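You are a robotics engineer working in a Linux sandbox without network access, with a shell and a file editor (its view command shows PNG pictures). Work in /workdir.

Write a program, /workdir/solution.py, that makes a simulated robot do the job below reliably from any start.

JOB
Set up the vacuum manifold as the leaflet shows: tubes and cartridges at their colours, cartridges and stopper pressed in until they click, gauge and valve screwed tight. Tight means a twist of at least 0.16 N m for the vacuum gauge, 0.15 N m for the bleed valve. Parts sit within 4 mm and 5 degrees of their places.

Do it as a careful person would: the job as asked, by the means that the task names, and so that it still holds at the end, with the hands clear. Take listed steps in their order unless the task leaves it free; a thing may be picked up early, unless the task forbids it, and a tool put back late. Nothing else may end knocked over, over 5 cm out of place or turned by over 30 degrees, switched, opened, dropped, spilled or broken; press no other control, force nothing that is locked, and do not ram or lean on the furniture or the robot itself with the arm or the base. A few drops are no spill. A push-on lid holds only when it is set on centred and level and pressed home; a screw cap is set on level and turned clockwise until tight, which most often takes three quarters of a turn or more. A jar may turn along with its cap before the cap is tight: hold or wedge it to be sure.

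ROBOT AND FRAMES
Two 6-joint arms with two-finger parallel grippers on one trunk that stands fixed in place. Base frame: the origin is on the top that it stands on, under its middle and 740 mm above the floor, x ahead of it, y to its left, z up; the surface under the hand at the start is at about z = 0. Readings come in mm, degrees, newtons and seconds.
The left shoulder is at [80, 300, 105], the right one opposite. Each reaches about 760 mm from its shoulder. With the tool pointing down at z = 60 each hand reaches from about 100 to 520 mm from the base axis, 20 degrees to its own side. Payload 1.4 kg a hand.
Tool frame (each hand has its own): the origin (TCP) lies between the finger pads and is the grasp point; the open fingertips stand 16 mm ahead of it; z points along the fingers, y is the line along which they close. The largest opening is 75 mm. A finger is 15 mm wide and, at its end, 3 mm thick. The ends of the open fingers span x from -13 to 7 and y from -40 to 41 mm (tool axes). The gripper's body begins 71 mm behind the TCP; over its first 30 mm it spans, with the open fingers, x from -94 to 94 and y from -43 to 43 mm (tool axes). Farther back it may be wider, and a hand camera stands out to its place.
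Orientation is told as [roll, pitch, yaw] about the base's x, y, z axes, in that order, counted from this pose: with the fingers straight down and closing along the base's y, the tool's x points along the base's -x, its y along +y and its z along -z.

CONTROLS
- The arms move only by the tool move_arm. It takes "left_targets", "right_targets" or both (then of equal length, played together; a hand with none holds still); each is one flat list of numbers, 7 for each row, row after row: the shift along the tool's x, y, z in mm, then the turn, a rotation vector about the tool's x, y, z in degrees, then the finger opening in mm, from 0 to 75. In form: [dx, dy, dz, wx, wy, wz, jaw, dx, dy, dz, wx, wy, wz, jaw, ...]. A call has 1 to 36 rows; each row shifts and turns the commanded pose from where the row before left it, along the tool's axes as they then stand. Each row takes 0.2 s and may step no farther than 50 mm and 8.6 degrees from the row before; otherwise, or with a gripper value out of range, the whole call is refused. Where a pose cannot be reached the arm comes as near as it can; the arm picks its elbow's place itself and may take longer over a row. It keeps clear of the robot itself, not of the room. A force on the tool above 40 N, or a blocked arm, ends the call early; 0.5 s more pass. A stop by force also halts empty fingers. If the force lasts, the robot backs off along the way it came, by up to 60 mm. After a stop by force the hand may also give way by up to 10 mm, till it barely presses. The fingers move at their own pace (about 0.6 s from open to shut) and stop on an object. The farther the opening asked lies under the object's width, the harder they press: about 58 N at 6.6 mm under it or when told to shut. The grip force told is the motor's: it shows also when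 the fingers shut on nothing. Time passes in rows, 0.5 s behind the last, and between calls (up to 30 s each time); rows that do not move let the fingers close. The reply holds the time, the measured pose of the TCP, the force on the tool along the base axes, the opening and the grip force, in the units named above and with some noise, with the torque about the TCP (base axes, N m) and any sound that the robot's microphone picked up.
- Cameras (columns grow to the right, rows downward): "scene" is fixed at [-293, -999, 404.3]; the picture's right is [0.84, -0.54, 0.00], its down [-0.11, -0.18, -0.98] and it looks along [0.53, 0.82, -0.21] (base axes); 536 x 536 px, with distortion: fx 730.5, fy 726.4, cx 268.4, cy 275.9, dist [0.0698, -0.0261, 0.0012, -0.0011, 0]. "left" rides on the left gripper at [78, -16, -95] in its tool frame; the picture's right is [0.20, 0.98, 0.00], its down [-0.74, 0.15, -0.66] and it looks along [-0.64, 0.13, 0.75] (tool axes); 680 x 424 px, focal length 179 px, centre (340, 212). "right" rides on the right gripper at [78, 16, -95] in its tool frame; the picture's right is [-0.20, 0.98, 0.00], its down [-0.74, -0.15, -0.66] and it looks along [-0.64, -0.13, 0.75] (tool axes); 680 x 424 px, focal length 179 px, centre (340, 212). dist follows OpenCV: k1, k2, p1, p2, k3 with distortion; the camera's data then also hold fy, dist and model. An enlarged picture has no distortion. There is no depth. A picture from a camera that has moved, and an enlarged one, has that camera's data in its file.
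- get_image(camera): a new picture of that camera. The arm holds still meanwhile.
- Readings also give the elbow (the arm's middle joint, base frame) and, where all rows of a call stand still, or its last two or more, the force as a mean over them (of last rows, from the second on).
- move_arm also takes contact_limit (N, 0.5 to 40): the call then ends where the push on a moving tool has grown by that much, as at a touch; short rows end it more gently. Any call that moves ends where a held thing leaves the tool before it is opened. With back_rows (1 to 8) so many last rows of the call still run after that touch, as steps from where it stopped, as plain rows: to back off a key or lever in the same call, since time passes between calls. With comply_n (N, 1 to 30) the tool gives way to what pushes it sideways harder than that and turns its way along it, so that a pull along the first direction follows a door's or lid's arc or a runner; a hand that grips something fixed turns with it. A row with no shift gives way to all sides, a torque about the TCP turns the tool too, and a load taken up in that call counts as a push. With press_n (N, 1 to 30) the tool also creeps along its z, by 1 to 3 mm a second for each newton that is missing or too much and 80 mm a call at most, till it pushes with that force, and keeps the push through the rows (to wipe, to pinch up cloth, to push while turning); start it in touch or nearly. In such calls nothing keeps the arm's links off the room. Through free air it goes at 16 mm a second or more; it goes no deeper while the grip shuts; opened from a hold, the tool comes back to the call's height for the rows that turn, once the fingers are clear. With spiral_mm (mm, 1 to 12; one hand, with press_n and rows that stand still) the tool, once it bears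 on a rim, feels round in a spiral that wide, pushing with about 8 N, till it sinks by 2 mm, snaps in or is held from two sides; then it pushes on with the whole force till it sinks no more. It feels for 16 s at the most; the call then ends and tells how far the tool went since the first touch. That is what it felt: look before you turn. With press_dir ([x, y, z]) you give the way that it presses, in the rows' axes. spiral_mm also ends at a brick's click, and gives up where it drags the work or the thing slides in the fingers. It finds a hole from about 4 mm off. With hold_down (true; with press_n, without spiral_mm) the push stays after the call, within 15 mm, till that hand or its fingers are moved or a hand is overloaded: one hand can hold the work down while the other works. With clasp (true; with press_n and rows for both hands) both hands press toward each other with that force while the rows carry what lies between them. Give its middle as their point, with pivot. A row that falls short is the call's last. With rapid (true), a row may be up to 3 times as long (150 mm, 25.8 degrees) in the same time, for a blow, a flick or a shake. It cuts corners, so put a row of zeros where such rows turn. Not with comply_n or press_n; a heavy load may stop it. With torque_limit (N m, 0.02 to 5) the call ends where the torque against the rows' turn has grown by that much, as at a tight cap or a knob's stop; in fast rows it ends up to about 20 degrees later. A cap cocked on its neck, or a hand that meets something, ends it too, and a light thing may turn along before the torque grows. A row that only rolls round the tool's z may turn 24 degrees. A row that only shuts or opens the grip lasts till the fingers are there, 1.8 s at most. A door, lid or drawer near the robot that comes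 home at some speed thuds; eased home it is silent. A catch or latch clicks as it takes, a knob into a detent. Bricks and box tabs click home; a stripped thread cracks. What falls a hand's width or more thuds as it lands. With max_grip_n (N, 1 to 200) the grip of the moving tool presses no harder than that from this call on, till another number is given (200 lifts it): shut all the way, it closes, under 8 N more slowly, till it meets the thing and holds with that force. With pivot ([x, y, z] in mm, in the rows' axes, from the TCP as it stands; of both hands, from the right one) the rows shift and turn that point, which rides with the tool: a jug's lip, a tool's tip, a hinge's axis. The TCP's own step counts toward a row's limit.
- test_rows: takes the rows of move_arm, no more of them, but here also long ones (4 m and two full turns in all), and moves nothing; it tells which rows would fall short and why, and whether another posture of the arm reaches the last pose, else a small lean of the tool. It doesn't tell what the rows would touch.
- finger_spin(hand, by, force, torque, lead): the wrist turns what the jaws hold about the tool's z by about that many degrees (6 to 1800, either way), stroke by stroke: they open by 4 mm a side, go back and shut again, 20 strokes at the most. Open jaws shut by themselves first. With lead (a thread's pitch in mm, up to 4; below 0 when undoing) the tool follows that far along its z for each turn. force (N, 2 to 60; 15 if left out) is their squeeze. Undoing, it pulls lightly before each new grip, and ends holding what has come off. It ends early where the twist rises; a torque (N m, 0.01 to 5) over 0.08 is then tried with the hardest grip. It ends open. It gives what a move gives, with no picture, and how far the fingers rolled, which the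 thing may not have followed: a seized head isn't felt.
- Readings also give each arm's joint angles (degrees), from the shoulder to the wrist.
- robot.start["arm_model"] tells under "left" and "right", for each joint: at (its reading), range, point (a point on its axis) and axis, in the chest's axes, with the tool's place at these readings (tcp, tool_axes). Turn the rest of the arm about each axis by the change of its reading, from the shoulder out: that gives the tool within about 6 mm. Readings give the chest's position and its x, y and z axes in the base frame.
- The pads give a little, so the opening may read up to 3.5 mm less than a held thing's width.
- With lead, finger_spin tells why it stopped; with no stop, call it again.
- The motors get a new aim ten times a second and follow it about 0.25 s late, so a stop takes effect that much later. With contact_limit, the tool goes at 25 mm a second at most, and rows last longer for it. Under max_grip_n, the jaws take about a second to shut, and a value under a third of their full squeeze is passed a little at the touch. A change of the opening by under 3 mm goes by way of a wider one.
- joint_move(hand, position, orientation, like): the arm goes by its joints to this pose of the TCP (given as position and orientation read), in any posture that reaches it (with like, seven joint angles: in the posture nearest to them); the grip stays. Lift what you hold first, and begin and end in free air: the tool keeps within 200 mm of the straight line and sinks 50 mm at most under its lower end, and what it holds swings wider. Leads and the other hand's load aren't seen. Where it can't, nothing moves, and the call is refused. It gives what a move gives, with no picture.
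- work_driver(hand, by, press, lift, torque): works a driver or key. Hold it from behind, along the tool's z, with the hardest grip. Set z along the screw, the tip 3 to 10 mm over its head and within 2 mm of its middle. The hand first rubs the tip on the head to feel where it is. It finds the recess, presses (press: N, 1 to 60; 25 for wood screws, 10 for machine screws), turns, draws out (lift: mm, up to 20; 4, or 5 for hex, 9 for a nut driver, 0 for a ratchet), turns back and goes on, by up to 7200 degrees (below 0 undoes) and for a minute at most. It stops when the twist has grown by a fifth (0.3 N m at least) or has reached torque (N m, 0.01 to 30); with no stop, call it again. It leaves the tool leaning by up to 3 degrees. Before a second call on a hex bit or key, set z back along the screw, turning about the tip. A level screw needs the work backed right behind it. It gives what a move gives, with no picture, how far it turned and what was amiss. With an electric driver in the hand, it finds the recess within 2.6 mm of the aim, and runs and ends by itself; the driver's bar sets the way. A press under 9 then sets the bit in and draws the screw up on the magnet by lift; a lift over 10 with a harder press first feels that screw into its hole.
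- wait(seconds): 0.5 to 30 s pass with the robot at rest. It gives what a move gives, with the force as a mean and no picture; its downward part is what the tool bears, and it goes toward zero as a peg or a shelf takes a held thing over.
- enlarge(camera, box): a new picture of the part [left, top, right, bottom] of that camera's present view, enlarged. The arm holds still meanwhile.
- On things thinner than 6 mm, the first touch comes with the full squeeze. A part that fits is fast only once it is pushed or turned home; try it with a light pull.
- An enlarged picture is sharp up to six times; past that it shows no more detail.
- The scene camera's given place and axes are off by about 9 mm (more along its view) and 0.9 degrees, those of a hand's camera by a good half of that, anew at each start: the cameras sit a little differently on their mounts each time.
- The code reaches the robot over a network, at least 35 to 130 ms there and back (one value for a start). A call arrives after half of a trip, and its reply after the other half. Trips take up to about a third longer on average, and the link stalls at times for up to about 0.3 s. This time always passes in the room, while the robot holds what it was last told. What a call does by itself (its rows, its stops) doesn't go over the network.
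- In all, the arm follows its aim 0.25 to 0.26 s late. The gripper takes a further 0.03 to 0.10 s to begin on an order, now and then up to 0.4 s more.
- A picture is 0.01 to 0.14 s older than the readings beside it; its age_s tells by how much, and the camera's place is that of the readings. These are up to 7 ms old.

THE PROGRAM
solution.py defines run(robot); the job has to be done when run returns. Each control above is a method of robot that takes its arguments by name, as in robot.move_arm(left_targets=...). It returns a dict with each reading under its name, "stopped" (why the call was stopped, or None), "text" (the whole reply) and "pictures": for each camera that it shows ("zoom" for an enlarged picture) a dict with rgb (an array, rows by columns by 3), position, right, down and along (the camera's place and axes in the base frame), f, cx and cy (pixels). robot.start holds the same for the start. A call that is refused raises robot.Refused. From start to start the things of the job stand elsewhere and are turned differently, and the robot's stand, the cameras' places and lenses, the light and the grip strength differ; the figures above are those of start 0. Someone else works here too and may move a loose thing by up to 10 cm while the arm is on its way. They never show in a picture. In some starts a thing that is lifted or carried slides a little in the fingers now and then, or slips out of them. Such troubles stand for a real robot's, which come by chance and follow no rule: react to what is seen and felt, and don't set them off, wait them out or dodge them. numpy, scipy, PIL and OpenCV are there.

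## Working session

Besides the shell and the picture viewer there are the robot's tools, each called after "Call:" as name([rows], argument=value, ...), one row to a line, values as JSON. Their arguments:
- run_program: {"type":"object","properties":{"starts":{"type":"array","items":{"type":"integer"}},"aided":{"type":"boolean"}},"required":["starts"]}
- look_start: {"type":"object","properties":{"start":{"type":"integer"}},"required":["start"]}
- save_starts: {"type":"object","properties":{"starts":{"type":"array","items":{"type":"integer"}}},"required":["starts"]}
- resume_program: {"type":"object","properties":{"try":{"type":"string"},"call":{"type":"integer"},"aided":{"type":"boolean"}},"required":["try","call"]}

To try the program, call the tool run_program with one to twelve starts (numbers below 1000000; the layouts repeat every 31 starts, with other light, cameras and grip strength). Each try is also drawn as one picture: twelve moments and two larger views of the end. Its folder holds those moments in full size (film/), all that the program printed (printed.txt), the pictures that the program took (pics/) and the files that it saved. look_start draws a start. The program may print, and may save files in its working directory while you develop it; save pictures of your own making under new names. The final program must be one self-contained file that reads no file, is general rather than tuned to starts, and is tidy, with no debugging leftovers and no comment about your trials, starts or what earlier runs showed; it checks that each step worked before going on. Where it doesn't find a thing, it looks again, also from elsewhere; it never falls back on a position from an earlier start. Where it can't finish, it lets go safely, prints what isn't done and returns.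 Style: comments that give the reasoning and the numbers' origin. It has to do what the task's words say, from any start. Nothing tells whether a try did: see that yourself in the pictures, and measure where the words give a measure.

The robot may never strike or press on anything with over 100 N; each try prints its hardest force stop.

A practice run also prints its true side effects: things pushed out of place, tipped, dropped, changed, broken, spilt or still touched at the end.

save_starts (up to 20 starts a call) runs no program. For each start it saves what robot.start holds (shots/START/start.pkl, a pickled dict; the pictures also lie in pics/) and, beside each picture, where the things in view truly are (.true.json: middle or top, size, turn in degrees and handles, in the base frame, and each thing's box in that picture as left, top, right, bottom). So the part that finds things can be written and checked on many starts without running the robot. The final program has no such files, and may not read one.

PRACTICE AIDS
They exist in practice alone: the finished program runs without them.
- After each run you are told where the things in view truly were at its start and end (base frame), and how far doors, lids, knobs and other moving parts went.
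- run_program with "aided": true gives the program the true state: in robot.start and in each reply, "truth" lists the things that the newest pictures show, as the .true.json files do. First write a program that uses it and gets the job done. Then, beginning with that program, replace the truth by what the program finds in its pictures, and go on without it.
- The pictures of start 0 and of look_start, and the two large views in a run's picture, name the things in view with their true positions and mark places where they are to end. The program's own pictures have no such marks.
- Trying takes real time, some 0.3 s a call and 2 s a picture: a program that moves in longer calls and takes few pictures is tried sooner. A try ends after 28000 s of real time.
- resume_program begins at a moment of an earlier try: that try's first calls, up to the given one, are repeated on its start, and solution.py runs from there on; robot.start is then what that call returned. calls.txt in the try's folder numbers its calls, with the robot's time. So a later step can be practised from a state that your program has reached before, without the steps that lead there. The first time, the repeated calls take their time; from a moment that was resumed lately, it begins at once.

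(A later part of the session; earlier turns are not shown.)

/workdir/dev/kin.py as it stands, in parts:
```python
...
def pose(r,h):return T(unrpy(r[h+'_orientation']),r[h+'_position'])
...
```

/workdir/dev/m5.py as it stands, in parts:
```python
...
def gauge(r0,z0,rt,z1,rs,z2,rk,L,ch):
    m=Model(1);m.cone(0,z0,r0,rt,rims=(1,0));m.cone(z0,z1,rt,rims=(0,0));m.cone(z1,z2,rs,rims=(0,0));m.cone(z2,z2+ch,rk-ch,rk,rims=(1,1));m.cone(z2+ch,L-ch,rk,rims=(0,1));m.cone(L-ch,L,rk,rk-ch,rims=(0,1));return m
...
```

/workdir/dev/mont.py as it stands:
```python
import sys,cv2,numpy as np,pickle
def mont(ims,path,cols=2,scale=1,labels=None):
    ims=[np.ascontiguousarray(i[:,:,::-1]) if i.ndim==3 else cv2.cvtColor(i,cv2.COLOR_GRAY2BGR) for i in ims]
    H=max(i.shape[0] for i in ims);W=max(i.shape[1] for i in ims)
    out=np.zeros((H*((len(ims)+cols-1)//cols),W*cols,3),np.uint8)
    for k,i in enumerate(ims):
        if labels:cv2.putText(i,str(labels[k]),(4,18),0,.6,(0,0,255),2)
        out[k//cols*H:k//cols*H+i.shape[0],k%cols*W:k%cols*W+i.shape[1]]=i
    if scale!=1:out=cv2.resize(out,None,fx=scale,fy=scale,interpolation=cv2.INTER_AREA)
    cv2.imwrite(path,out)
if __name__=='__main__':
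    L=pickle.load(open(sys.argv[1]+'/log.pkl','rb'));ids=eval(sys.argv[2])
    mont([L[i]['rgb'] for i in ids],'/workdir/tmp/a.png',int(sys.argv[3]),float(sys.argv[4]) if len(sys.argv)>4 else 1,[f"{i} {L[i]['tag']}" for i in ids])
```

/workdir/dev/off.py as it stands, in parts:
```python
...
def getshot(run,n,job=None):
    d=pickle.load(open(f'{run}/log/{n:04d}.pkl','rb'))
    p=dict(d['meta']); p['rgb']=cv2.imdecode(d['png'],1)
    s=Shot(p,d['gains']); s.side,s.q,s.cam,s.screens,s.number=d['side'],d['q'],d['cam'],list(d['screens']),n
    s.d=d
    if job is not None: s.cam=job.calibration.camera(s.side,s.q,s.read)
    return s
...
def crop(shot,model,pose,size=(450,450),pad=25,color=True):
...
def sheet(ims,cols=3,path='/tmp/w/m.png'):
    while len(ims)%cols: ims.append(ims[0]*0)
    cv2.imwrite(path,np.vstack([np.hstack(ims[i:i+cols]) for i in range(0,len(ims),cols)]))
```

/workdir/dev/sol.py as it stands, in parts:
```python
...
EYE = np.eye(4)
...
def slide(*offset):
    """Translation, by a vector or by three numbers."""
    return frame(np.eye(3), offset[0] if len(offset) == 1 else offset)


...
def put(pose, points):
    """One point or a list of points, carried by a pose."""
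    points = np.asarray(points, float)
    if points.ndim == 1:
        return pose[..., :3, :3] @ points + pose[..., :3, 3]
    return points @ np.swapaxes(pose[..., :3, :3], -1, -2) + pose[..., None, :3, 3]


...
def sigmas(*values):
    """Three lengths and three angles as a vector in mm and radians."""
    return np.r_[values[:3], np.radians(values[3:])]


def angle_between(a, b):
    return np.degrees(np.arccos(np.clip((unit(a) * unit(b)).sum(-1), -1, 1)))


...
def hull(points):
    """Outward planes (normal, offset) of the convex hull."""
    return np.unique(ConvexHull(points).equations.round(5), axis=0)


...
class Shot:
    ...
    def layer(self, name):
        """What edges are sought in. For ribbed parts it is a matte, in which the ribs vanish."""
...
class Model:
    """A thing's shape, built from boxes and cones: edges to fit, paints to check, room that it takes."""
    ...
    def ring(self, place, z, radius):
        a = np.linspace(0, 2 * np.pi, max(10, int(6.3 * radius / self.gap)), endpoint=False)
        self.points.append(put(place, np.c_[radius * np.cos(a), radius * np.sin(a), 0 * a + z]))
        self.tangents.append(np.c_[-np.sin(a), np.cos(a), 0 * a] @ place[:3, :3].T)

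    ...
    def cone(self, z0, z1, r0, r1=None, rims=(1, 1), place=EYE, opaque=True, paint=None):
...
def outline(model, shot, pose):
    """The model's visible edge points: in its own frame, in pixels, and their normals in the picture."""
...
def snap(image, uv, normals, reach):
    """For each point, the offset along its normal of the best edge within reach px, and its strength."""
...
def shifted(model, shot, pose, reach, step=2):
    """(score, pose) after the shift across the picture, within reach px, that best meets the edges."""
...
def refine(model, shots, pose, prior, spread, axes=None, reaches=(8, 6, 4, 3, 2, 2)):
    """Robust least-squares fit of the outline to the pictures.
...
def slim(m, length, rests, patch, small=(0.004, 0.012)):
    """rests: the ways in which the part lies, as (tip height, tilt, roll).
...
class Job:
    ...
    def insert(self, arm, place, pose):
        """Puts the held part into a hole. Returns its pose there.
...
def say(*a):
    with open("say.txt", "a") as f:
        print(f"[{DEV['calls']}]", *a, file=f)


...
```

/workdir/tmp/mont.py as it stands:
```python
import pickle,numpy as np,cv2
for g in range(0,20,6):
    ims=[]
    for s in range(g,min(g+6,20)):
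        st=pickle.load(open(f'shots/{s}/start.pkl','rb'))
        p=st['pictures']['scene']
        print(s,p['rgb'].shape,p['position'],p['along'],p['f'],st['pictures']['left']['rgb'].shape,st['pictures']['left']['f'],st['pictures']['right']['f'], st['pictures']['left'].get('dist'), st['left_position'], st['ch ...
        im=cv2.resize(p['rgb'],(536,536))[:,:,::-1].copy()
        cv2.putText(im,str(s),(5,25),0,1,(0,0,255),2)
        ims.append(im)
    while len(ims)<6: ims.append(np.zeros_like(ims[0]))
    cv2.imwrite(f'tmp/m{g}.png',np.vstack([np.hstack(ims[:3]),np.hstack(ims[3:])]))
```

```bash
cd /workdir; cat src/b_vision.py
```

```text
# ---------------------------------------------------------------------------------------------
# Pictures and the fitting of outlines

COLOURS = ("red", "yellow", "green", "blue", "purple")  # from left to right in the leaflet

# Hue, its tolerance and the least saturation of each paint. The table has the blue bands' hue
# at less than half their saturation.
PAINTS = {"red": (0, 11, 0.45), "orange": (22, 9, 0.45), "yellow": (42, 13, 0.5), "green": (137, 30, 0.35),
          "blue": (219, 14, 0.6), "purple": (272, 24, 0.35)}


class Shot:
    """A picture, white-balanced, with its camera and the layers that are derived from it."""

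    def __init__(self, picture, gains):
        self.rgb, self.gains, self.f = picture["rgb"], gains, picture["f"]
        self.centre = vec(picture["cx"], picture["cy"]) - 0.5
        self.size = vec(*self.rgb.shape[1::-1])
        u, _, v = np.linalg.svd(np.array([picture["right"], picture["down"], picture["along"]]).T)
        self.read = frame(u @ v, picture["position"])
        self.cam = self.read
        self.screens = []  # convex solids, in the camera's frame, that hide what lies behind them
        self.robot = self.known = False  # masks of the robot, and of the things that were known to be there
        self.pale = 1.0  # the share of their saturation that paints keep; less behind clear plastic
        self.cache = {}

    def pixels(self, local):
        return self.centre + self.f * local[..., :2] / np.maximum(local[..., 2:], 1)

    def project(self, points):
        return self.pixels(put(inv(self.cam), points))

    def inside(self, uv, border=0):
        return (uv >= border).all(-1) & (uv < self.size - 1 - border).all(-1)

    def sees(self, points, border=0):
        local = put(inv(self.cam), points)
        return (local[:, 2] > 20) & self.inside(self.pixels(local), border) & ~hidden(
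            local, np.zeros(3), self.screens, -1.0)

    def on_plane(self, uv, z):
        """Where the sight lines through the pixels meet the height z."""
        flat = (np.asarray(uv, float) - self.centre) / self.f
        rays = np.concatenate([flat, np.ones_like(flat[..., :1])], -1) @ self.cam[:3, :3].T
        return self.cam[:3, 3] + rays * (z - self.cam[2, 3]) / np.minimum(rays[..., 2:], -1e-3)

    def sample(self, layer, uv):
        ij = np.clip(np.rint(uv), 0, self.size - 1).astype(int)
        return layer[ij[..., 1], ij[..., 0]]

    def cached(self, key, make):
        if key not in self.cache:
            self.cache[key] = make()
        return self.cache[key]

    @property
    def image(self):
        return self.cached("image", lambda: cv2.GaussianBlur(self.rgb * self.gains.astype("f"), (0, 0), 0.7))

    @property
    def hsv(self):
        return self.cached("hsv", lambda: cv2.cvtColor(self.image + 4, cv2.COLOR_RGB2HSV))

    @property
    def blueness(self):
        """About 0.3 on the table, in its shadows too, and 0 on what is grey."""
        return self.cached("blueness", lambda: np.log((self.image[..., 2] + 4) / (self.image[..., 0] + 4)))

    @property
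    def shade(self):
        """Brightness relative to the table nearby, which takes out exposure and broad shadows."""
        def make():
            grey = self.image.mean(2) + 4
            table = self.mask("table")[::8, ::8].astype("f")
            total = cv2.GaussianBlur(table * grey[::8, ::8], (0, 0), 5) + 0.02 * np.median(grey)
            return grey / cv2.resize(total / (cv2.GaussianBlur(table, (0, 0), 5) + 0.02), grey.shape[::-1])
        return self.cached("shade", make)

    def mask(self, paint):
        def make():
            hue, saturation = self.hsv[..., 0], self.hsv[..., 1]
            if paint in PAINTS:
                middle, width, least = PAINTS[paint]
                return (abs(wrap(hue - middle)) < width) & (saturation > least * self.pale) & (self.hsv[..., 2] > 40)
            if paint == "table":
                return (abs(hue - 210) < 22) & (saturation > 0.13) & (saturation < 0.58) & (self.hsv[..., 2] > 45)
            if paint == "bare":  # shiny things mirror the table's colour, but are not as even
                grey = np.log(self.image.mean(2) + 4)
                slope = np.hypot(*(cv2.Sobel(grey, -1, a, 1 - a, scale=1 / 8) for a in (1, 0)))
                return cv2.morphologyEx((self.mask("table") & (slope < 0.04)).astype("u1"), cv2.MORPH_OPEN,
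                                        np.ones((6, 6), "u1")) > 0
            if paint == "white":
                return (saturation < 0.17) & (self.shade > 1.12)
            return (abs(self.blueness) < 0.14) & (self.shade < 0.78)
        return self.cached(paint, make)

    def layer(self, name):
        """What edges are sought in. For ribbed parts it is a matte, in which the ribs vanish."""
        def make():
            if name == "brass":
                matte = np.clip(0.15 - self.blueness / 0.7, 0, 1)
            else:
                matte = np.clip(np.maximum((self.blueness - 0.05) / 0.15, (self.shade - 0.7) / 0.3), 0, 1)
            return np.repeat(cv2.GaussianBlur(120 * matte, (0, 0), 0.8)[..., None], 3, 2).astype("f")
        return self.image if name == "rgb" else self.cached(name, make)

    def edge_maps(self, name, step, faint=0.06):
        """Edge evidence (0..1) in eight directions, at every step-th pixel."""
        def make():
            small = cv2.resize(cv2.GaussianBlur(self.layer(name), (0, 0), 0.4 * step), None,
                               fx=1 / step, fy=1 / step, interpolation=cv2.INTER_AREA)
            gx, gy = (cv2.Sobel(np.log(small + 25), -1, a, 1 - a, scale=0.25) for a in (1, 0))
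            xx, yy, xy = (gx * gx).mean(2), (gy * gy).mean(2), (gx * gy).mean(2)
            energy = xx + yy + 1e-12
            strength, maps = energy / (energy + faint ** 2), []
            for a in np.arange(8) * np.pi / 4:
                m = strength * np.maximum(((xx - yy) * math.cos(a) + 2 * xy * math.sin(a)) / energy, 0) ** 2
                maps.append(0.5 * cv2.dilate(m, np.ones((3, 3), "u1")) + 0.5 * cv2.GaussianBlur(m, (0, 0), 0.8))
            return np.array(maps)
        return self.cached((name, step, faint), make)

    def blobs(self, paint, least, without=None):
        """Centres and areas of the patches of a paint."""
        mask = self.mask(paint) if without is None else self.mask(paint) & ~without
        _, _, stats, centres = cv2.connectedComponentsWithStats(mask.astype("u1"))
        keep = 1 + np.flatnonzero(stats[1:, 4] >= least)
        return centres[keep], stats[keep, 4]


class Model:
    """A thing's shape, built from boxes and cones: edges to fit, paints to check, room that it takes."""

    def __init__(self, gap, layer="rgb", faint=2.0):
        self.gap, self.layer, self.faint = gap, layer, faint
        self.small = (0.0, 0.0)  # blur and ribs make it look smaller than it is: by what share, and the spread of that
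        self.points, self.tangents, self.cones, self.bowls = [], [], [], []
        self.pieces, self.solids = [], []  # corners of each convex piece; planes of the opaque ones
        self.contour = [] if layer == "rgb" else self.solids  # solids of which only the outer contour shows
        self.bulk = []  # (frame, half sizes, corner radius) of each piece, for clearances
        self.paints = []  # (points, their normals, paint, weight)

    def line(self, a, b, trim=0.8):
        a, b = vec(*a), vec(*b)
        length = norm(b - a)
        trim = min(trim, length / 4)
        steps = np.linspace(trim, length - trim, max(2, int(length / self.gap)))
        self.points.append(a + steps[:, None] * unit(b - a))
        self.tangents.append(np.tile(unit(b - a), (len(steps), 1)))

    def rectangle(self, x, y, z, length, width, trim=2.0):
        ends = [(x + a * length / 2, y + b * width / 2, z) for a, b in ((-1, -1), (1, -1), (1, 1), (-1, 1))]
        for a, b in zip(ends, ends[1:] + ends[:1]):
            self.line(a, b, trim)

    def ring(self, place, z, radius):
        a = np.linspace(0, 2 * np.pi, max(10, int(6.3 * radius / self.gap)), endpoint=False)
        self.points.append(put(place, np.c_[radius * np.cos(a), radius * np.sin(a), 0 * a + z]))
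        self.tangents.append(np.c_[-np.sin(a), np.cos(a), 0 * a] @ place[:3, :3].T)

    def piece(self, points, opaque):
        self.pieces.append(points)
        if opaque:
            self.solids.append(hull(points))

    def box(self, lo, hi, edges=True, opaque=True):
        lo, hi, ends = vec(*lo), vec(*hi), corners(lo, hi)
        self.piece(ends, opaque)
        self.bulk.append((slide((lo + hi) / 2), (hi - lo) / 2, 0.0))
        for i, k in itertools.product(range(8), (1, 2, 4)):
            if edges and not i & k and norm(ends[i] - ends[i | k]) > 5:
                self.line(ends[i], ends[i | k], 2)

    def cone(self, z0, z1, r0, r1=None, rims=(1, 1), place=EYE, opaque=True, paint=None):
        r1 = r0 if r1 is None else r1
        self.cones.append((place, z0, z1, r0, r1))
        a = np.arange(12) * np.pi / 6
        self.piece(put(place, np.vstack([np.c_[r * np.cos(a), r * np.sin(a), 0 * a + z]
                                         for r, z in ((r0, z0), (r1, z1))])), opaque)
        radius = max(r0, r1)
        self.bulk.append((place @ slide(0, 0, (z0 + z1) / 2), vec(radius, radius, (z1 - z0) / 2), radius))
        for drawn, z, r in zip(rims, (z0, z1), (r0, r1)):
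            if drawn:
                self.ring(place, z, r)
        if paint:
            normals = np.repeat(np.c_[np.cos(a), np.sin(a), 0 * a], 3, 0)
            spots = normals * r0 * 0.9 + np.outer(np.tile(np.linspace(z0, z1, 5)[1:-1], 12), Z)
            self.paints.append((put(place, spots), normals @ place[:3, :3].T, paint, 1 if paint == "white" else 3))

    def spots(self, points, normal, paint, weight):
        self.paints.append((np.array(points, float), np.tile(vec(*normal), (len(points), 1)), paint, weight))

    def edges(self, eye):
        """The edge points seen from the eye and their directions, with the cones' silhouettes."""
        points, tangents = list(self.points), list(self.tangents)
        for place, z0, z1, r0, r1 in self.cones:
            e, slope = put(inv(place), eye), (r1 - r0) / (z1 - z0)
            cosine = (r0 + slope * (e[2] - z0)) / math.hypot(e[0], e[1])
            if abs(cosine) < 1:
                count = max(2, int((z1 - z0) / self.gap))
                z = z0 + (z1 - z0) * (np.arange(count) + 0.5) / count
                for a in math.atan2(e[1], e[0]) + vec(1, -1) * math.acos(cosine):
                    out = vec(math.cos(a), math.sin(a), 0)
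                    points.append(put(place, np.outer(r0 + slope * (z - z0), out) + np.outer(z, Z)))
                    tangents.append(np.tile(place[:3, :3] @ unit(slope * out + Z), (count, 1)))
        for centre, radius in self.bowls:  # lower halves of balls
            ray, a = unit(eye - centre), np.linspace(0, 2 * np.pi, int(8 * radius / self.gap))[:, None]
            out = np.cos(a) * unit(np.cross(ray, Z)) + np.sin(a) * unit(np.cross(ray, np.cross(ray, Z)))
            points.append((centre + radius * out)[out[:, 2] < 0])
            tangents.append(np.cross(ray, out)[out[:, 2] < 0])
        points, tangents = np.vstack(points), np.vstack(tangents)
        seen = ~hidden(2 * points - eye, eye, self.contour) if self.contour else ~hidden(points, eye, self.solids)
        return points[seen], tangents[seen]


def outline(model, shot, pose):
    """The model's visible edge points: in its own frame, in pixels, and their normals in the picture."""
    local = inv(shot.cam) @ pose
    points, tangents = model.edges(inv(local)[:3, 3])
    ahead = put(local, points)
    uv = shot.pixels(ahead)
    along = shot.pixels(ahead + 0.1 * tangents @ local[:3, :3].T) - uv
    keep = (ahead[:, 2] > 20) & shot.inside(uv, 3) & (norm(along, axis=1) * ahead[:, 2] > 0.02 * shot.f)
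    keep[keep] = ~hidden(ahead[keep], np.zeros(3), shot.screens, -1.0)
    along = unit(along[keep])
    return points[keep], uv[keep], np.c_[along[:, 1], -along[:, 0]]


def snap(image, uv, normals, reach):
    """For each point, the offset along its normal of the best edge within reach px, and its strength."""
    step = 0.5 if reach < 5 else 1.0
    offsets, across = np.arange(-reach - 2, reach + 2.01, step), np.c_[-normals[:, 1], normals[:, 0]]
    profile = 0
    for side in (-1.5, 0, 1.5):
        at = ((uv + side * across)[:, None] + offsets[:, None] * normals[:, None]).astype("f")
        profile = profile + cv2.remap(image, at[..., 0], at[..., 1], cv2.INTER_LINEAR,
                                      borderMode=cv2.BORDER_REPLICATE) / 3
    k = int(1 / step)
    slope, offsets = norm(profile[:, 2 * k:] - profile[:, :-2 * k], axis=2) / 3.46, offsets[k:-k]
    peak = (slope[:, 1:-1] >= slope[:, 2:]) & (slope[:, 1:-1] > slope[:, :-2])
    score = np.where(peak, np.sqrt(slope[:, 1:-1]) * np.exp(-(offsets[1:-1] / reach) ** 2), 0)
    best, rows = score.argmax(1) + 1, np.arange(len(uv))
    a, b, c = slope[rows, best - 1], slope[rows, best], slope[rows, best + 1]
    fine = np.clip(0.5 * (a - c) / np.minimum(a - 2 * b + c, -1e-6), -0.5, 0.5)
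    return offsets[best] + step * fine, np.where(score.max(1) > 0, b, 0)


def shifted(model, shot, pose, reach, step=2):
    """(score, pose) after the shift across the picture, within reach px, that best meets the edges."""
    points, uv, normals = outline(model, shot, pose)
    if len(points) < 10:
        return 0.0, pose
    k = int(reach / step) + 1
    maps = np.pad(shot.edge_maps(model.layer, step), ((0, 0), (k + 1, k + 1), (k + 1, k + 1)))
    directions = np.rint(np.arctan2(normals[:, 1], normals[:, 0]) * 8 / np.pi).astype(int) % 8
    total = np.zeros((2 * k + 1, 2 * k + 1), "f")
    for d, (u, v) in zip(directions, np.rint((uv + 0.5) / step - 0.5).astype(int) + 1):
        total += maps[d, v:v + 2 * k + 1, u:u + 2 * k + 1]
    v, u = np.unravel_index(total.argmax(), total.shape)
    depth = np.median(put(inv(shot.cam) @ pose, points)[:, 2])
    return total.max() / len(points), slide(shot.cam[:3, :3] @ vec(u - k, v - k, 0) * step * depth / shot.f) @ pose


class Fit:
    """A fitted pose, the share of its edge points that meet an edge, their number, and its information."""

    def __init__(self, pose, good=0.0, count=0, information=None):
        self.pose, self.good, self.count, self.information = pose, good, count, information


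def refine(model, shots, pose, prior, spread, axes=None, reaches=(8, 6, 4, 3, 2, 2)):
    """Robust least-squares fit of the outline to the pictures.

    The pose is drawn toward prior, with the given spread along and about the frame axes.
    """
    carry = adjoint(inv(prior) @ (prior if axes is None else axes)) * spread
    # What looks smaller seems to be farther away; that share of the fit is taken back at the end.
    ray, (small, unsure) = np.r_[-put(inv(prior), shots[0].cam[:3, 3]), 0, 0, 0], model.small
    ray[2] += getattr(model, "length", 0) / 2
    stiffness = np.linalg.inv(carry @ carry.T + unsure ** 2 * np.outer(ray, ray))
    prior, pose = prior @ exp6(small * ray), pose @ exp6(small * ray)
    for reach in reaches:
        rows, gaps, strengths = [], [], []
        for shot in shots:
            points, uv, normals = outline(model, shot, pose)
            if len(points):
                gap, strength = snap(shot.layer(model.layer), uv, normals, reach)
                local = inv(shot.cam) @ pose
                p = put(local, points)
                pull = (np.c_[normals, -(normals * p[:, :2]).sum(1) / p[:, 2]] * shot.f / p[:, 2:]) @ local[:3, :3]
                rows.append(np.c_[pull, np.cross(points, pull)])
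                gaps.append(gap)
                strengths.append(strength)
        if sum(map(len, gaps)) < 10:
            return Fit(pose)
        rows, gaps, strengths = np.vstack(rows), np.concatenate(gaps), np.concatenate(strengths)
        trust = strengths ** 2 / (strengths ** 2 + 4 * model.faint ** 2) / max(1, 0.15 * reach ** 2)
        x, away = np.zeros(6), log6(inv(prior) @ pose)
        for scale in reach * vec(1, 0.6, 0.35, 0.25):
            weighted = rows.T * trust / (1 + ((gaps - rows @ x) / scale) ** 2) ** 2
            information = weighted @ rows + stiffness
            x = np.linalg.solve(information, weighted @ gaps - stiffness @ away)
        pose = pose @ exp6(x)
    tolerance = np.maximum(1, (0.3 if model.layer == "rgb" else 0.6) * norm(rows[:, :3], axis=1))  # px
    met = (abs(gaps - rows @ x) < tolerance) & (strengths > model.faint)
    small += unsure ** 2 * ray @ stiffness @ log6(inv(prior) @ pose)
    return Fit(pose @ exp6(-small * ray), met.mean(), len(met), information)


def paint_score(model, shot, poses):
    """For each pose, how well the spots of the model that face the camera show their paints (0..1)."""
    total = weights = 0
    for points, normals, paint, weight in model.paints:
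        world = put(poses, points)
        facing = (unit(shot.cam[:3, 3] - world) * (put(poses, points + normals) - world)).sum(-1)
        seen = shot.sees(world.reshape(-1, 3)).reshape(world.shape[:-1]) & ((facing > 0.2) | ~normals.any(1))
        total = total + weight * (shot.sample(shot.mask(paint), shot.project(world)) & seen).sum(-1) / np.maximum(
            seen.sum(-1), 3)
        weights = weights + weight * np.minimum(seen.sum(-1) / 3, 1)
    return total / np.maximum(weights, 1.5)
```

```bash
cd /workdir; cat src/d_calib.py; sed -n 1,110p src/e_room.py; nproc; free -g
```

```text
# ---------------------------------------------------------------------------------------------
# Calibration. The readings come from the motors, so the cameras truly lie up to a centimetre and
# some degrees off. The error is modelled per arm as: an offset of each joint, a give of each
# joint under the arm's weight, a shift and tilt of the base and a shift and turn of the camera.

JOINT_OFFSETS, GIVE, BASE, MOUNT, ARM_TERMS = slice(0, 6), slice(6, 10), slice(10, 15), slice(15, 21), 21
# Expected values and spreads; the gives (degrees per N m, joints 2 to 5) were measured on the arm.
ARM_MEAN = np.r_[np.zeros(6), 0.05, 0.05, 0.26, 0.53, np.zeros(11)]
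ARM_SPREAD = np.r_[1.5, 1.5, 1.5, 1.5, 1.5, 2.5, 0.03, 0.03, 0.06, 0.1, 6, 6, 5, np.radians([0.8, 0.8]),
                   sigmas(5, 5, 6, 0.5, 0.5, 0.5)]
# Mass (kg) of each link from the upper arm on, and its middle in the link's frame.
MASSES = [(1.47, (0, 0, 132)), (0.98, (122, 0, 30)), (0.47, (59, 0, 35)), (0.40, (15, 0, 0)), (0.75, (81, 0, -6))]
ARM_NOISE = sigmas(0.3, 0.3, 0.3, 0.05, 0.05, 0.05)  # what this model leaves unexplained at the camera


def weight_torques(side, frames):
    """Torque (N m) of the arm's weight about each joint."""
    torques = np.zeros(frames[0].shape[:-2] + (6,))
    for j, axis in enumerate(joint_axes(side)):
        for k, (mass, middle) in enumerate(MASSES, 1):
            if k >= j:
                lever = put(frames[k], middle) - frames[j][..., :3, 3]
                torques[..., j] += mass * 9.81e-3 * (np.cross(lever, -Z) * (frames[j][..., :3, :3] @ axis)).sum(-1)
    return torques


def correction(side, terms, q, slopes=False):
    """The motion that takes the hand from where it is read to where it is.

    With slopes, also its derivatives by the first 15 terms, as small motions in the base frame.
    """
    frames = links(side, q)
    torques = weight_torques(side, frames)
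    offsets = terms[JOINT_OFFSETS] + np.r_[0, terms[GIVE], 0] * torques
    offsets[..., 4:] += 0.06 * np.tanh(torques[..., 4:] / 0.03)  # backlash of the two small motors
    foot = slide(arm_base(side) * (1, 1, 0))
    base = foot @ exp6(np.r_[terms[BASE], 0]) @ inv(foot)
    true = [base @ f for f in links(side, q + offsets)]
    motion = true[6] @ inv(frames[6])
    if not slopes:
        return motion
    joints = np.stack([adjoint(f)[..., 3:] @ np.radians(a) for f, a in zip(true, joint_axes(side))], -1)
    standing = np.broadcast_to(adjoint(foot)[:, :5], joints.shape[:-1] + (5,))
    return motion, np.concatenate([joints, joints[..., 1:5] * torques[..., None, 1:5], standing], -1)


class Calibration:
    """Least-squares estimate of both arms' errors and of where the landmarks stand."""

    def __init__(self):
        self.terms = {1: ARM_MEAN.copy(), -1: ARM_MEAN.copy()}
        self.places, self.heights, self.sightings = [], [], []

    def camera(self, side, q, read):
        terms = self.terms[side]
        return correction(side, terms, q) @ read @ exp6(terms[MOUNT])

    def landmark(self, pose, z):
        """Registers a thing that stands upright at about the height z; returns its number."""
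        self.places.append(levelled(pose, z))
        self.heights.append(z)
        return len(self.places) - 1

    def add(self, shot, number, fit):
        seen = inv(shot.cam) @ fit.pose
        spread = adjoint(inv(seen)) * ARM_NOISE
        weight = np.linalg.inv(np.linalg.cholesky(np.linalg.inv(fit.information) + spread @ spread.T))
        self.sightings.append((shot.side, shot.q, shot.read, number, seen, weight))

    def solve(self, rounds=3):
        """Returns each sighting's remaining error in standard deviations. Large ones count less."""
        sides, qs, reads, numbers, seen, weights = map(np.array, zip(*self.sightings))
        count = 2 * ARM_TERMS + 4 * len(self.places)
        errors = np.zeros(len(sides))
        for step in range(rounds):
            places = np.array(self.places)[numbers]
            rows, gaps = np.zeros((len(sides), 6, count)), np.zeros((len(sides), 6))
            for first, side in ((0, 1), (ARM_TERMS, -1)):
                mine = np.flatnonzero(sides == side)
                if len(mine):
                    motion, slopes = correction(side, self.terms[side], qs[mine], slopes=True)
                    camera = motion @ reads[mine] @ exp6(self.terms[side][MOUNT])
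                    gaps[mine] = log6(inv(camera @ seen[mine]) @ places[mine])
                    rows[mine, :, first:first + ARM_TERMS] = adjoint(inv(places[mine])) @ np.concatenate(
                        [slopes, adjoint(camera)], -1)
            for k, axis in enumerate((0, 1, 2, 5)):
                rows[np.arange(len(sides)), axis, 2 * ARM_TERMS + 4 * numbers + k] = -1
            rows, gaps = (weights @ rows).reshape(-1, count), (weights @ gaps[..., None]).ravel()
            # A landmark is free on the table; its height is known to about half a millimetre.
            spread = np.r_[ARM_SPREAD, ARM_SPREAD, np.tile((100, 100, 0.5, 1), len(self.places))]
            away = np.concatenate([self.terms[1] - ARM_MEAN, self.terms[-1] - ARM_MEAN]
                                  + [(0, 0, p[2, 3] - z, 0) for p, z in zip(self.places, self.heights)])
            for _ in range(3):
                trusted = rows.T * np.repeat(1 / (1 + (errors / 5) ** 2), 6)
                x = np.linalg.solve(trusted @ rows + np.diag(spread ** -2), trusted @ gaps - away / spread ** 2)
                errors = norm((gaps - rows @ x).reshape(-1, 6), axis=1)
            self.terms[1] += x[:ARM_TERMS]
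            self.terms[-1] += x[ARM_TERMS:2 * ARM_TERMS]
            for i, (dx, dy, dz, spin) in enumerate(x[2 * ARM_TERMS:].reshape(-1, 4)):
                self.places[i] = self.places[i] @ upright(dx, dy, dz, math.degrees(spin))
        return errors
# ---------------------------------------------------------------------------------------------
# What is in the way, and paths around it

FAR = 40.0  # clearances beyond this are not told apart
CELL = 6.0  # of the map of the table
GRID = np.stack(np.meshgrid(np.arange(-120, 850, CELL), np.arange(-900, 1250, CELL), indexing="ij"), -1)
LEVELS = vec(0, 10, 20, 32, 45, 60, 80, 100, 130, 165, 200, 240, 280, 330)

# The arm as balls (link, centre, radius); link 6 is the tool.
ARM_BALLS = ([(1, (0, 0, z), 36) for z in (110, 160, 210)] + [(2, (0, 0, 0), 44), (2, (40, 0, 50), 40)]
             + [(2, (x, 0, 60), 31) for x in (90, 130, 170, 210)] + [(3, (0, 0, 0), 38), (3, (70, 0, 40), 40)])
HAND_BALLS = ([((x, y, z), 15) for x in (-82, -56, -30, -5) for y in (-29, 0, 29) for z in (-69, -88)]
              + [((-44, 0, z), 33) for z in (-115, -142, -170)])


class Thing:
    def __init__(self, kind, model, pose, colour=None):
        self.kind, self.model, self.pose, self.colour = kind, model, pose, colour
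        self.name = f"{colour} {kind}" if colour else kind
        self.landmark = None  # its number in the calibration, while it stands still
        self.seat = None  # the thing in which it stands, and how deep
        self.depth = 0.0
        self.done = False
        self.fresh = False  # it has just been seen from a good side
        self.tried = []  # (arm, grip) of the tries that went wrong

    @property
    def middle(self):
        return put(self.pose, (0, 0, getattr(self.model, "length", 0) / 2))

    def bulk(self):
        return [(self.pose @ place, half, radius) for place, half, radius in self.model.bulk]


def shell(model, step=20):
    """Points all over a model, in rings at most step apart."""
    points = []
    for place, half, radius in model.bulk:
        if radius:
            a = np.arange(8) * np.pi / 4
            around = np.c_[np.cos(a), np.sin(a)] * radius
        else:
            xs, ys = (np.linspace(-h, h, 2 + int(h / 11)) for h in half[:2])
            around = [(x, y) for x in xs for y in ys if abs(x) == half[0] or abs(y) == half[1]]
        points.append(put(place, [(x, y, z) for x, y in around
                                  for z in np.linspace(-half[2], half[2], 2 + int(2 * half[2] / step))]))
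    return np.vstack(points)


def hand_balls(side, opening):
    """The hand as points with radii, in the tool frame; the fingers are sampled finely."""
    zs, backs, thicks = np.array(FINGER[::-1], float).T
    balls = list(HAND_BALLS)
    for z, s in itertools.product((16, 10, 3, -5, -14, -22, -30, -38, -52), (1, -1)):
        back, thick = np.interp(z, zs, backs), np.interp(z, zs, thicks)
        for x in np.linspace(7, back, min(6, 2 + int((7 - back) / 9))):
            balls += [((x, s * (opening / 2 + y), z), 0) for y in ((0, thick) if x in (7, back) else (thick,))]
    lens = vec(81, -16.5 * side, -106)
    balls += [(lens, 19)] + [(lens + t * (vec(-10, 0, -120) - lens), 10) for t in (0.3, 0.55, 0.8)]
    return np.array([b[0] for b in balls], float), np.array([b[1] for b in balls], float)


def arm_bulk(side, q, opening):
    """An arm as an obstacle."""
    frames = links(side, q)
    boxes = [(1, (-38, -38, -30), (38, 38, 300)), (2, (-40, -38, -40), (270, 38, 95)),
             (3, (-35, -36, -36), (112, 36, 80)), (6, *PALM), (6, (-77, -33, -200), (-11, 33, -100)),
             (6, (-10, -16.5 * side - 16, -126), (98, -16.5 * side + 16, -90))]
    for s, ((z1, _, _), (z0, back, thick)) in itertools.product((1, -1), zip(FINGER, FINGER[1:])):
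        y0, y1 = sorted((s * opening / 2, s * (opening / 2 + thick)))
        boxes.append((6, (back, y0, z0), (7, y1, z1)))
    return [(frames[k] @ slide((vec(*lo) + hi) / 2), (vec(*hi) - lo) / 2, 0.0) for k, lo, hi in boxes]


# The arms' columns and the camera mast between them.
TRUNK = [(slide(66, y, 75), vec(48, 48, 75), 48.0) for y in (300, -300)] + [(slide(-10, 0, 300), vec(62, 62, 300), 62.0)]
FEET = [(slide(59, y, 0), vec(38, 101, 5), 0.0) for y in (300, -300)]  # the plates that the columns stand on


def bulk_distance(points, radii, bulk, far=FAR):
    """Distance from each ball to the nearest of the rounded boxes; true up to half of far."""
    out = np.full(len(points), float(far))
    columns = np.ascontiguousarray(points.T)
    lo, hi, pad = columns.min(1), columns.max(1), far / 2 + radii.max()
    for place, half, radius in bulk:
        middle, extent = place[:3, 3], abs(place[:3, :3]) @ half + pad
        if (middle + extent < lo).any() or (middle - extent > hi).any():
            continue
        near = np.flatnonzero(abs(columns[1] - middle[1]) < extent[1])
        near = near[(abs(columns[0, near] - middle[0]) < extent[0]) & (abs(columns[2, near] - middle[2]) < extent[2])]
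        x, y, z = (abs((points[near] - middle) @ place[:3, :3]) - half + (radius, radius, 0)).T
        flat = np.hypot(np.maximum(x, 0), np.maximum(y, 0)) + np.minimum(np.maximum(x, y), 0) - radius
        gap = np.hypot(np.maximum(flat, 0), np.maximum(z, 0)) + np.minimum(np.maximum(flat, z), 0)
        out[near] = np.minimum(out[near], gap - radii[near])
    return out


def silhouette(shot, pieces, grow):
    """Mask of where convex pieces (corners in the base frame) appear in a picture."""
    mask = np.zeros(shot.rgb.shape[:2], "u1")
    for piece in pieces:
        local = put(inv(shot.cam), piece)
        front, behind = local[local[:, 2] > 15], local[local[:, 2] <= 15]
        if len(front):
            t = (front[:, None, 2:] - 15) / (front[:, None, 2:] - behind[:, 2:])
            cut = (front[:, None] + t * (behind - front[:, None])).reshape(-1, 3)
            cv2.fillConvexPoly(mask, cv2.convexHull(np.rint(shot.pixels(np.vstack([front, cut]))).astype("i")), 1)
    return cv2.dilate(mask, np.ones((2 * grow + 1,) * 2, "u1")) > 0


2
               total        used        free      shared  buff/cache   available
Mem:               3           0           3           0           0           3
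Swap:              0           0           0
```

```bash
cd /workdir; cat > /tmp/w/g1.py <<'EOF'
import sys; sys.path.insert(0,'/workdir/dev')
from off import *
import re
run='/workdir/runs/027_start6'
L=[l for l in open(run+'/say.txt') if 'held gauge' in l]
print(len(L)); print(''.join(L[:6]))
EOF
python3 /tmp/w/g1.py; grep -c "held gauge" runs/027_*/say.txt; cat dev/fits.py; ls runs/027_start6/fit | grep -i gauge | head -20
```

```text
26
[675]   fit 207 held gauge g0.69 n266 p0.00 [ 286.6 -121.5   37.2]
[677]   fit 208 held gauge g0.77 n268 p0.00 [347.6 184.2 147.4]
[681]   fit 210 held gauge g0.75 n268 p0.00 [343.8 186.7 141.1]
[691]   fit 211 held gauge g0.73 n267 p0.00 [345.7 185.6 139.7]
[701]   fit 212 held gauge g0.76 n268 p0.00 [346.1 185.5 140.3]
[711]   fit 213 held gauge g0.75 n268 p0.00 [346.  186.3 141.3]

runs/027_start10/say.txt:3
runs/027_start11/say.txt:0
runs/027_start14/say.txt:0
runs/027_start15/say.txt:0
runs/027_start16/say.txt:3
runs/027_start18/say.txt:3
runs/027_start4/say.txt:6
runs/027_start6/say.txt:26
runs/027_start7/say.txt:0
import sys,cv2,glob,numpy as np
run=sys.argv[1]; fs=[]
for a in sys.argv[2:]:
    n,_,key=a.partition(':')
    fs+=[f for f in sorted(glob.glob(f'/workdir/runs/{run}/fit/{int(n):04d}_*')) if key in f.split('/')[-1]]
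ims=[cv2.resize(cv2.imread(f),(680,424)) for f in fs]
if len(ims)%2: ims.append(ims[0]*0)
cv2.imwrite('/tmp/w/m.png',np.vstack([np.hstack(ims[i:i+2]) for i in range(0,len(ims),2)]))
0087_gaugeNone.jpg
0179_gauge.jpg
0182_gauge.jpg
0206_gauge.jpg
0207_heldgauge.jpg
0208_heldgauge.jpg
0210_heldgauge.jpg
0211_heldgauge.jpg
0212_heldgauge.jpg
0213_heldgauge.jpg
0214_heldgauge.jpg
0215_heldgauge.jpg
0216_heldgauge.jpg
0218_heldgauge.jpg
0219_heldgauge.jpg
0220_heldgauge.jpg
0221_heldgauge.jpg
0222_heldgauge.jpg
0223_heldgauge.jpg
0224_heldgauge.jpg
```

```bash
cd /workdir; cat > /tmp/w/g1.py <<'EOF'
import sys; sys.path.insert(0,'/workdir/dev')
from off import *
ims=[]
for run,n in (('027_start6',207),('027_start6',208),('027_start6',211),('027_start6',206)):
    ims.append(cv2.imread(glob.glob(f'/workdir/runs/{run}/fit/{n:04d}_*auge*')[0]))
ims=[cv2.resize(i,(680,424)) for i in ims]
sheet(ims,2)
EOF
python3 /tmp/w/g1.py; grep -h "held gauge" runs/027_start{4,10,16,18}/say.txt
```

```text
[606]   fit 290 held gauge g0.62 n261 p0.00 [ 294.1 -122.    37.1]
[608]   fit 291 held gauge g0.67 n263 p0.00 [343.3 190.2 147.7]
[612]   fit 293 held gauge g0.69 n261 p0.00 [338.6 191.3 141. ]
[622]   fit 294 held gauge g0.69 n262 p0.00 [339.4 189.8 140.4]
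[632]   fit 295 held gauge g0.69 n261 p0.00 [339.2 190.6 141.5]
[642]   fit 296 held gauge g0.69 n264 p0.00 [340.1 190.  141.2]
[792]   fit 362 held gauge g0.74 n270 p0.00 [ 287.5 -140.7   35.3]
[794]   fit 363 held gauge g0.91 n274 p0.00 [344.9 183.1 147.2]
[798]   fit 365 held gauge g0.92 n259 p0.00 [341.5 184.4 139. ]
[453]   fit 173 held gauge g0.56 n274 p0.00 [313.5 269.   35.8]
[455]   fit 174 held gauge g0.71 n273 p0.00 [358.3 580.8 146.1]
[459]   fit 176 held gauge g0.73 n273 p0.00 [349.4 579.9 140. ]
[419]   fit 163 held gauge g0.59 n270 p0.00 [217.6 227.8  36.1]
[421]   fit 164 held gauge g0.71 n263 p0.00 [291.  539.4 144.5]
[425]   fit 166 held gauge g0.73 n263 p0.00 [285.2 538.2 139. ]
```

View /tmp/w/m.png

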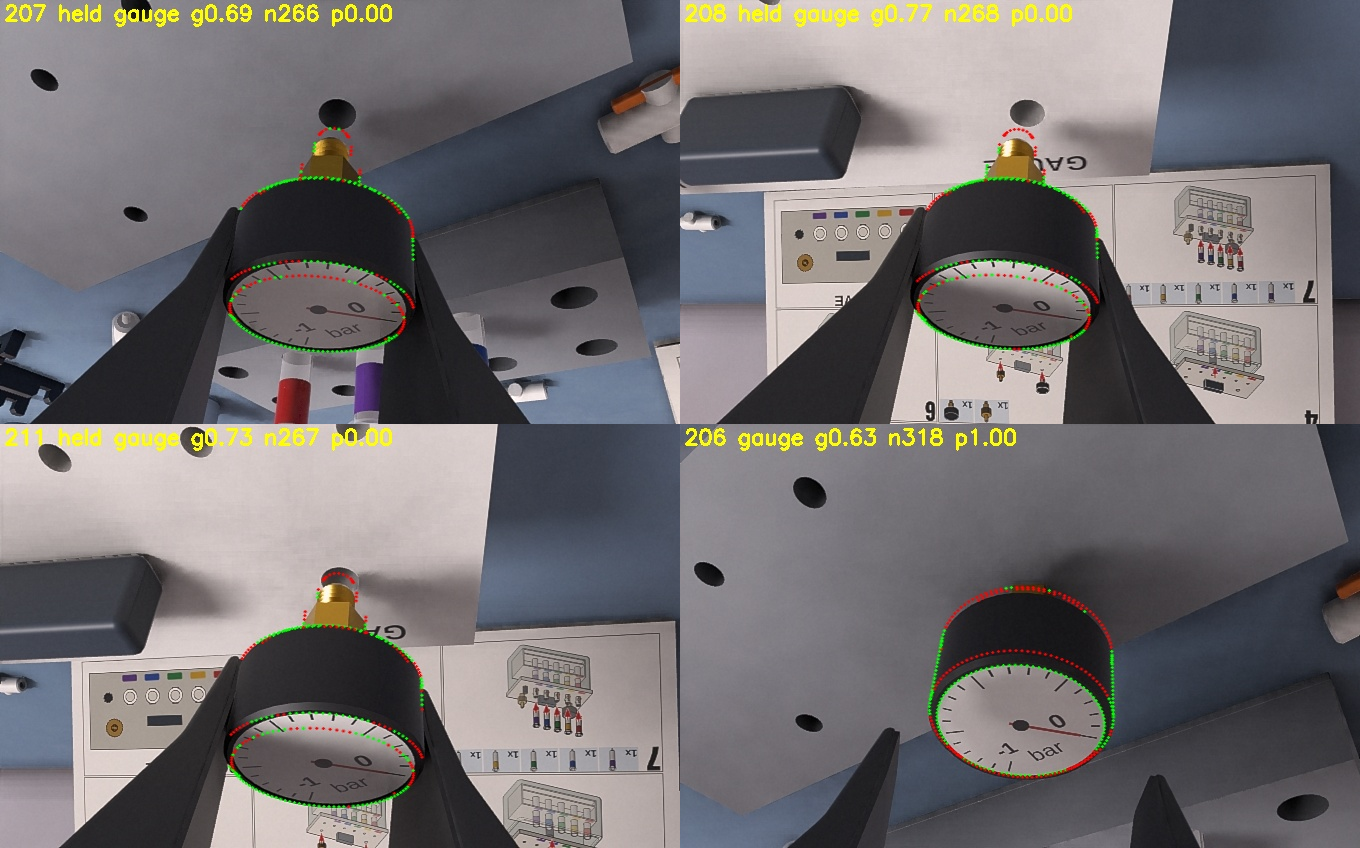

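```bash
cd /workdir; cat > /tmp/w/g2.py <<'EOF'
import sys; sys.path.insert(0,'/workdir/dev')
from off import *
import re
def gm(p):
    m = Model(1.0)
    t,rt,rh,b0,ch,b1,dz,dr=p
    m.cone(t, t+1, rt-1, rt, rims=(1, 0))
    m.cone(t+1, 10, rt, rims=(0, 0))
    m.cone(10, b0, rh, rims=(0, 0))
    m.cone(b0, b0+ch, 21-ch, 21, rims=(1, 1))
    m.cone(b0+ch, b1, 21, rims=(0, 0))
    m.ring(EYE,dz,dr)
    m.solids[-1]=hull(put(slide(0,0,-(b1-dz)-0.1),m.pieces[-1])*(1,1,1))
    return slim(m, 52, [(21, 90, 0), (54, 180, 0)], ("black", 42, 1200), (0.0, 0.012))
items=[]
for run,ns in (('027_start6',(207,208,211,215)),('027_start4',(290,291,293)),('027_start10',(362,363,365)),('027_start16',(173,174,176)),('027_start18',(163,164,166))):
    L=open(f'/workdir/runs/{run}/say.txt').read()
    for n in ns:
        s=getshot(f'/workdir/runs/{run}',n)
        p=np.array(re.search(rf'fit {n} held gauge.*\[(.*)\]',L)[1].split(),float)
        items.append((s,slide(p)))
p=np.array([3,4.8,7,29.4,2.1,51.2,51.2,18.9])
def fits(p,poses):
    m=gm(p)
    return [refine(m,[s],q,q,sigmas(3,3,3,3,3,1),slide(put(q,(0,0,40))),(5,4,3,2,2)) for (s,_),q in zip(items,poses)]
poses=[q for _,q in items]
m=gm(p)
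poses=[max((refine(m,[s],shifted(m,s,g,8)[1],g,sigmas(3,3,3,3,3,1),slide(put(q,(0,0,40))),(8,6,4,3,2,2)) for g in [q,slide(0,0,2)@q]),key=lambda f:f.good).pose for s,q in items]
def score(p):
    m=gm(p); tot=0
    for (s,_),f in zip(items,fits(p,poses)):
        pts,uv,nm=outline(m,s,f.pose); e,g=snap(s.layer('rgb'),uv,nm,3)
        w=np.where(pts[:,2]<12,4,1)
        tot+=(w*np.exp(-(e/0.8)**2)*(g>2)).sum()/w.sum()
    return tot/len(items)
best=score(p); print(best)
for it in range(3):
    for k in range(len(p)):
        for d in ((1,-1) if it==0 else (.4,-.4) if it==1 else (.15,-.15)):
            for _ in range(4):
                q=p.copy(); q[k]+=d*(0.4 if k in(1,2,7) else 1)
                sc=score(q)
                if sc>best: best,p=sc,q
                else: break
    poses=[f.pose for f in fits(p,poses)]
    print(round(best,3),p.round(2).tolist())
fs=fits(p,poses); print([round(f.good,2) for f in fs]); print([angle_between(f.pose[:3,2],Z).round(1) for f in fs])
sheet([crop(items[k][0],gm(p),fs[k].pose) for k in (0,2,4,8,10,14)])
EOF
time python3 /tmp/w/g2.py
```

```text
0.6652934827529153
0.732 [3.0, 4.8, 7.8, 29.4, 2.1, 52.2, 51.2, 18.9]
0.736 [3.0, 4.8, 7.96, 29.4, 2.1, 52.2, 51.2, 18.9]
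0.746 [3.15, 4.8, 7.9, 29.4, 2.1, 52.2, 51.2, 18.96]
[np.float64(0.97), np.float64(0.98), np.float64(0.97), np.float64(0.97), np.float64(0.97), np.float64(0.97), np.float64(0.97), np.float64(0.75), np.float64(0.84), np.float64(0.85), np.float64(0.84), np.float64(0.91), np.float64(0.88), np.float64(0.88), np.float64(0.91), np.float64(0.89)]
[np.float64(0.9), np.float64(3.6), np.float64(3.5), np.float64(3.4), np.float64(0.1), np.float64(5.4), np.float64(4.5), np.float64(0.6), np.float64(0.8), np.float64(2.1), np.float64(2.0), np.float64(1.3), np.float64(0.5), np.float64(0.3), np.float64(3.1), np.float64(1.3)]
real	0m15.879s
user	0m15.836s
sys	0m0.075s
```

View /tmp/w/m.png

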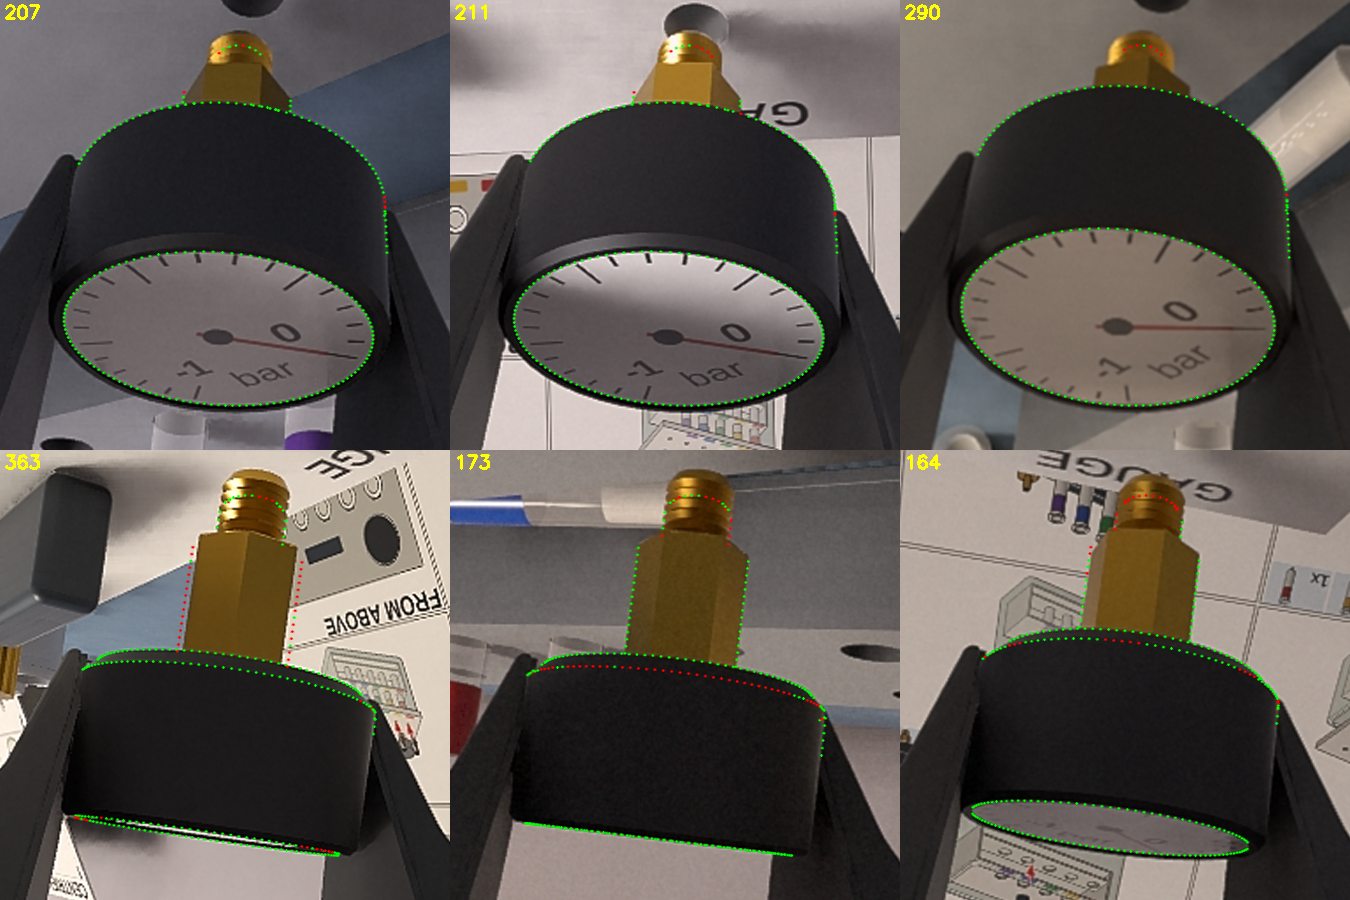

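```bash
cd /workdir; sed -i 's/p=np.array(\[3,4.8,7,29.4,2.1,51.2,51.2,18.9\])/p=np.array([-0.5,4.8,7.7,29.4,2.1,52.2,51.2,18.95])/' /tmp/w/g2.py; sed -i 's/print(\[round(f.good,2) for f in fs\]); print(.*$/print(np.array([f.good*100 for f in fs]).round()); print(np.array([angle_between(f.pose[:3,2],Z) for f in fs]))/' /tmp/w/g2.py; sed -i 's/for k in (0,2,4,8,10,14)\])/for k in (2,8,14)])/' /tmp/w/g2.py; python3 /tmp/w/g2.py
```

```text
0.7617679330080882
0.762 [-0.5, 4.8, 7.7, 29.4, 2.1, 52.2, 51.2, 18.95]
0.784 [-0.5, 4.8, 7.86, 29.4, 2.1, 52.6, 51.2, 18.95]
0.785 [-0.5, 4.8, 7.86, 29.4, 2.1, 52.3, 51.2, 18.95]
[ 95.  99.  98.  98. 100.  99.  99.  75.  85.  88.  85.  94.  91.  91.  94.  93.]
[0.9 3.6 3.5 3.5 0.  5.4 4.5 0.6 0.8 2.1 2.  1.3 0.5 0.2 3.1 1.3]
```

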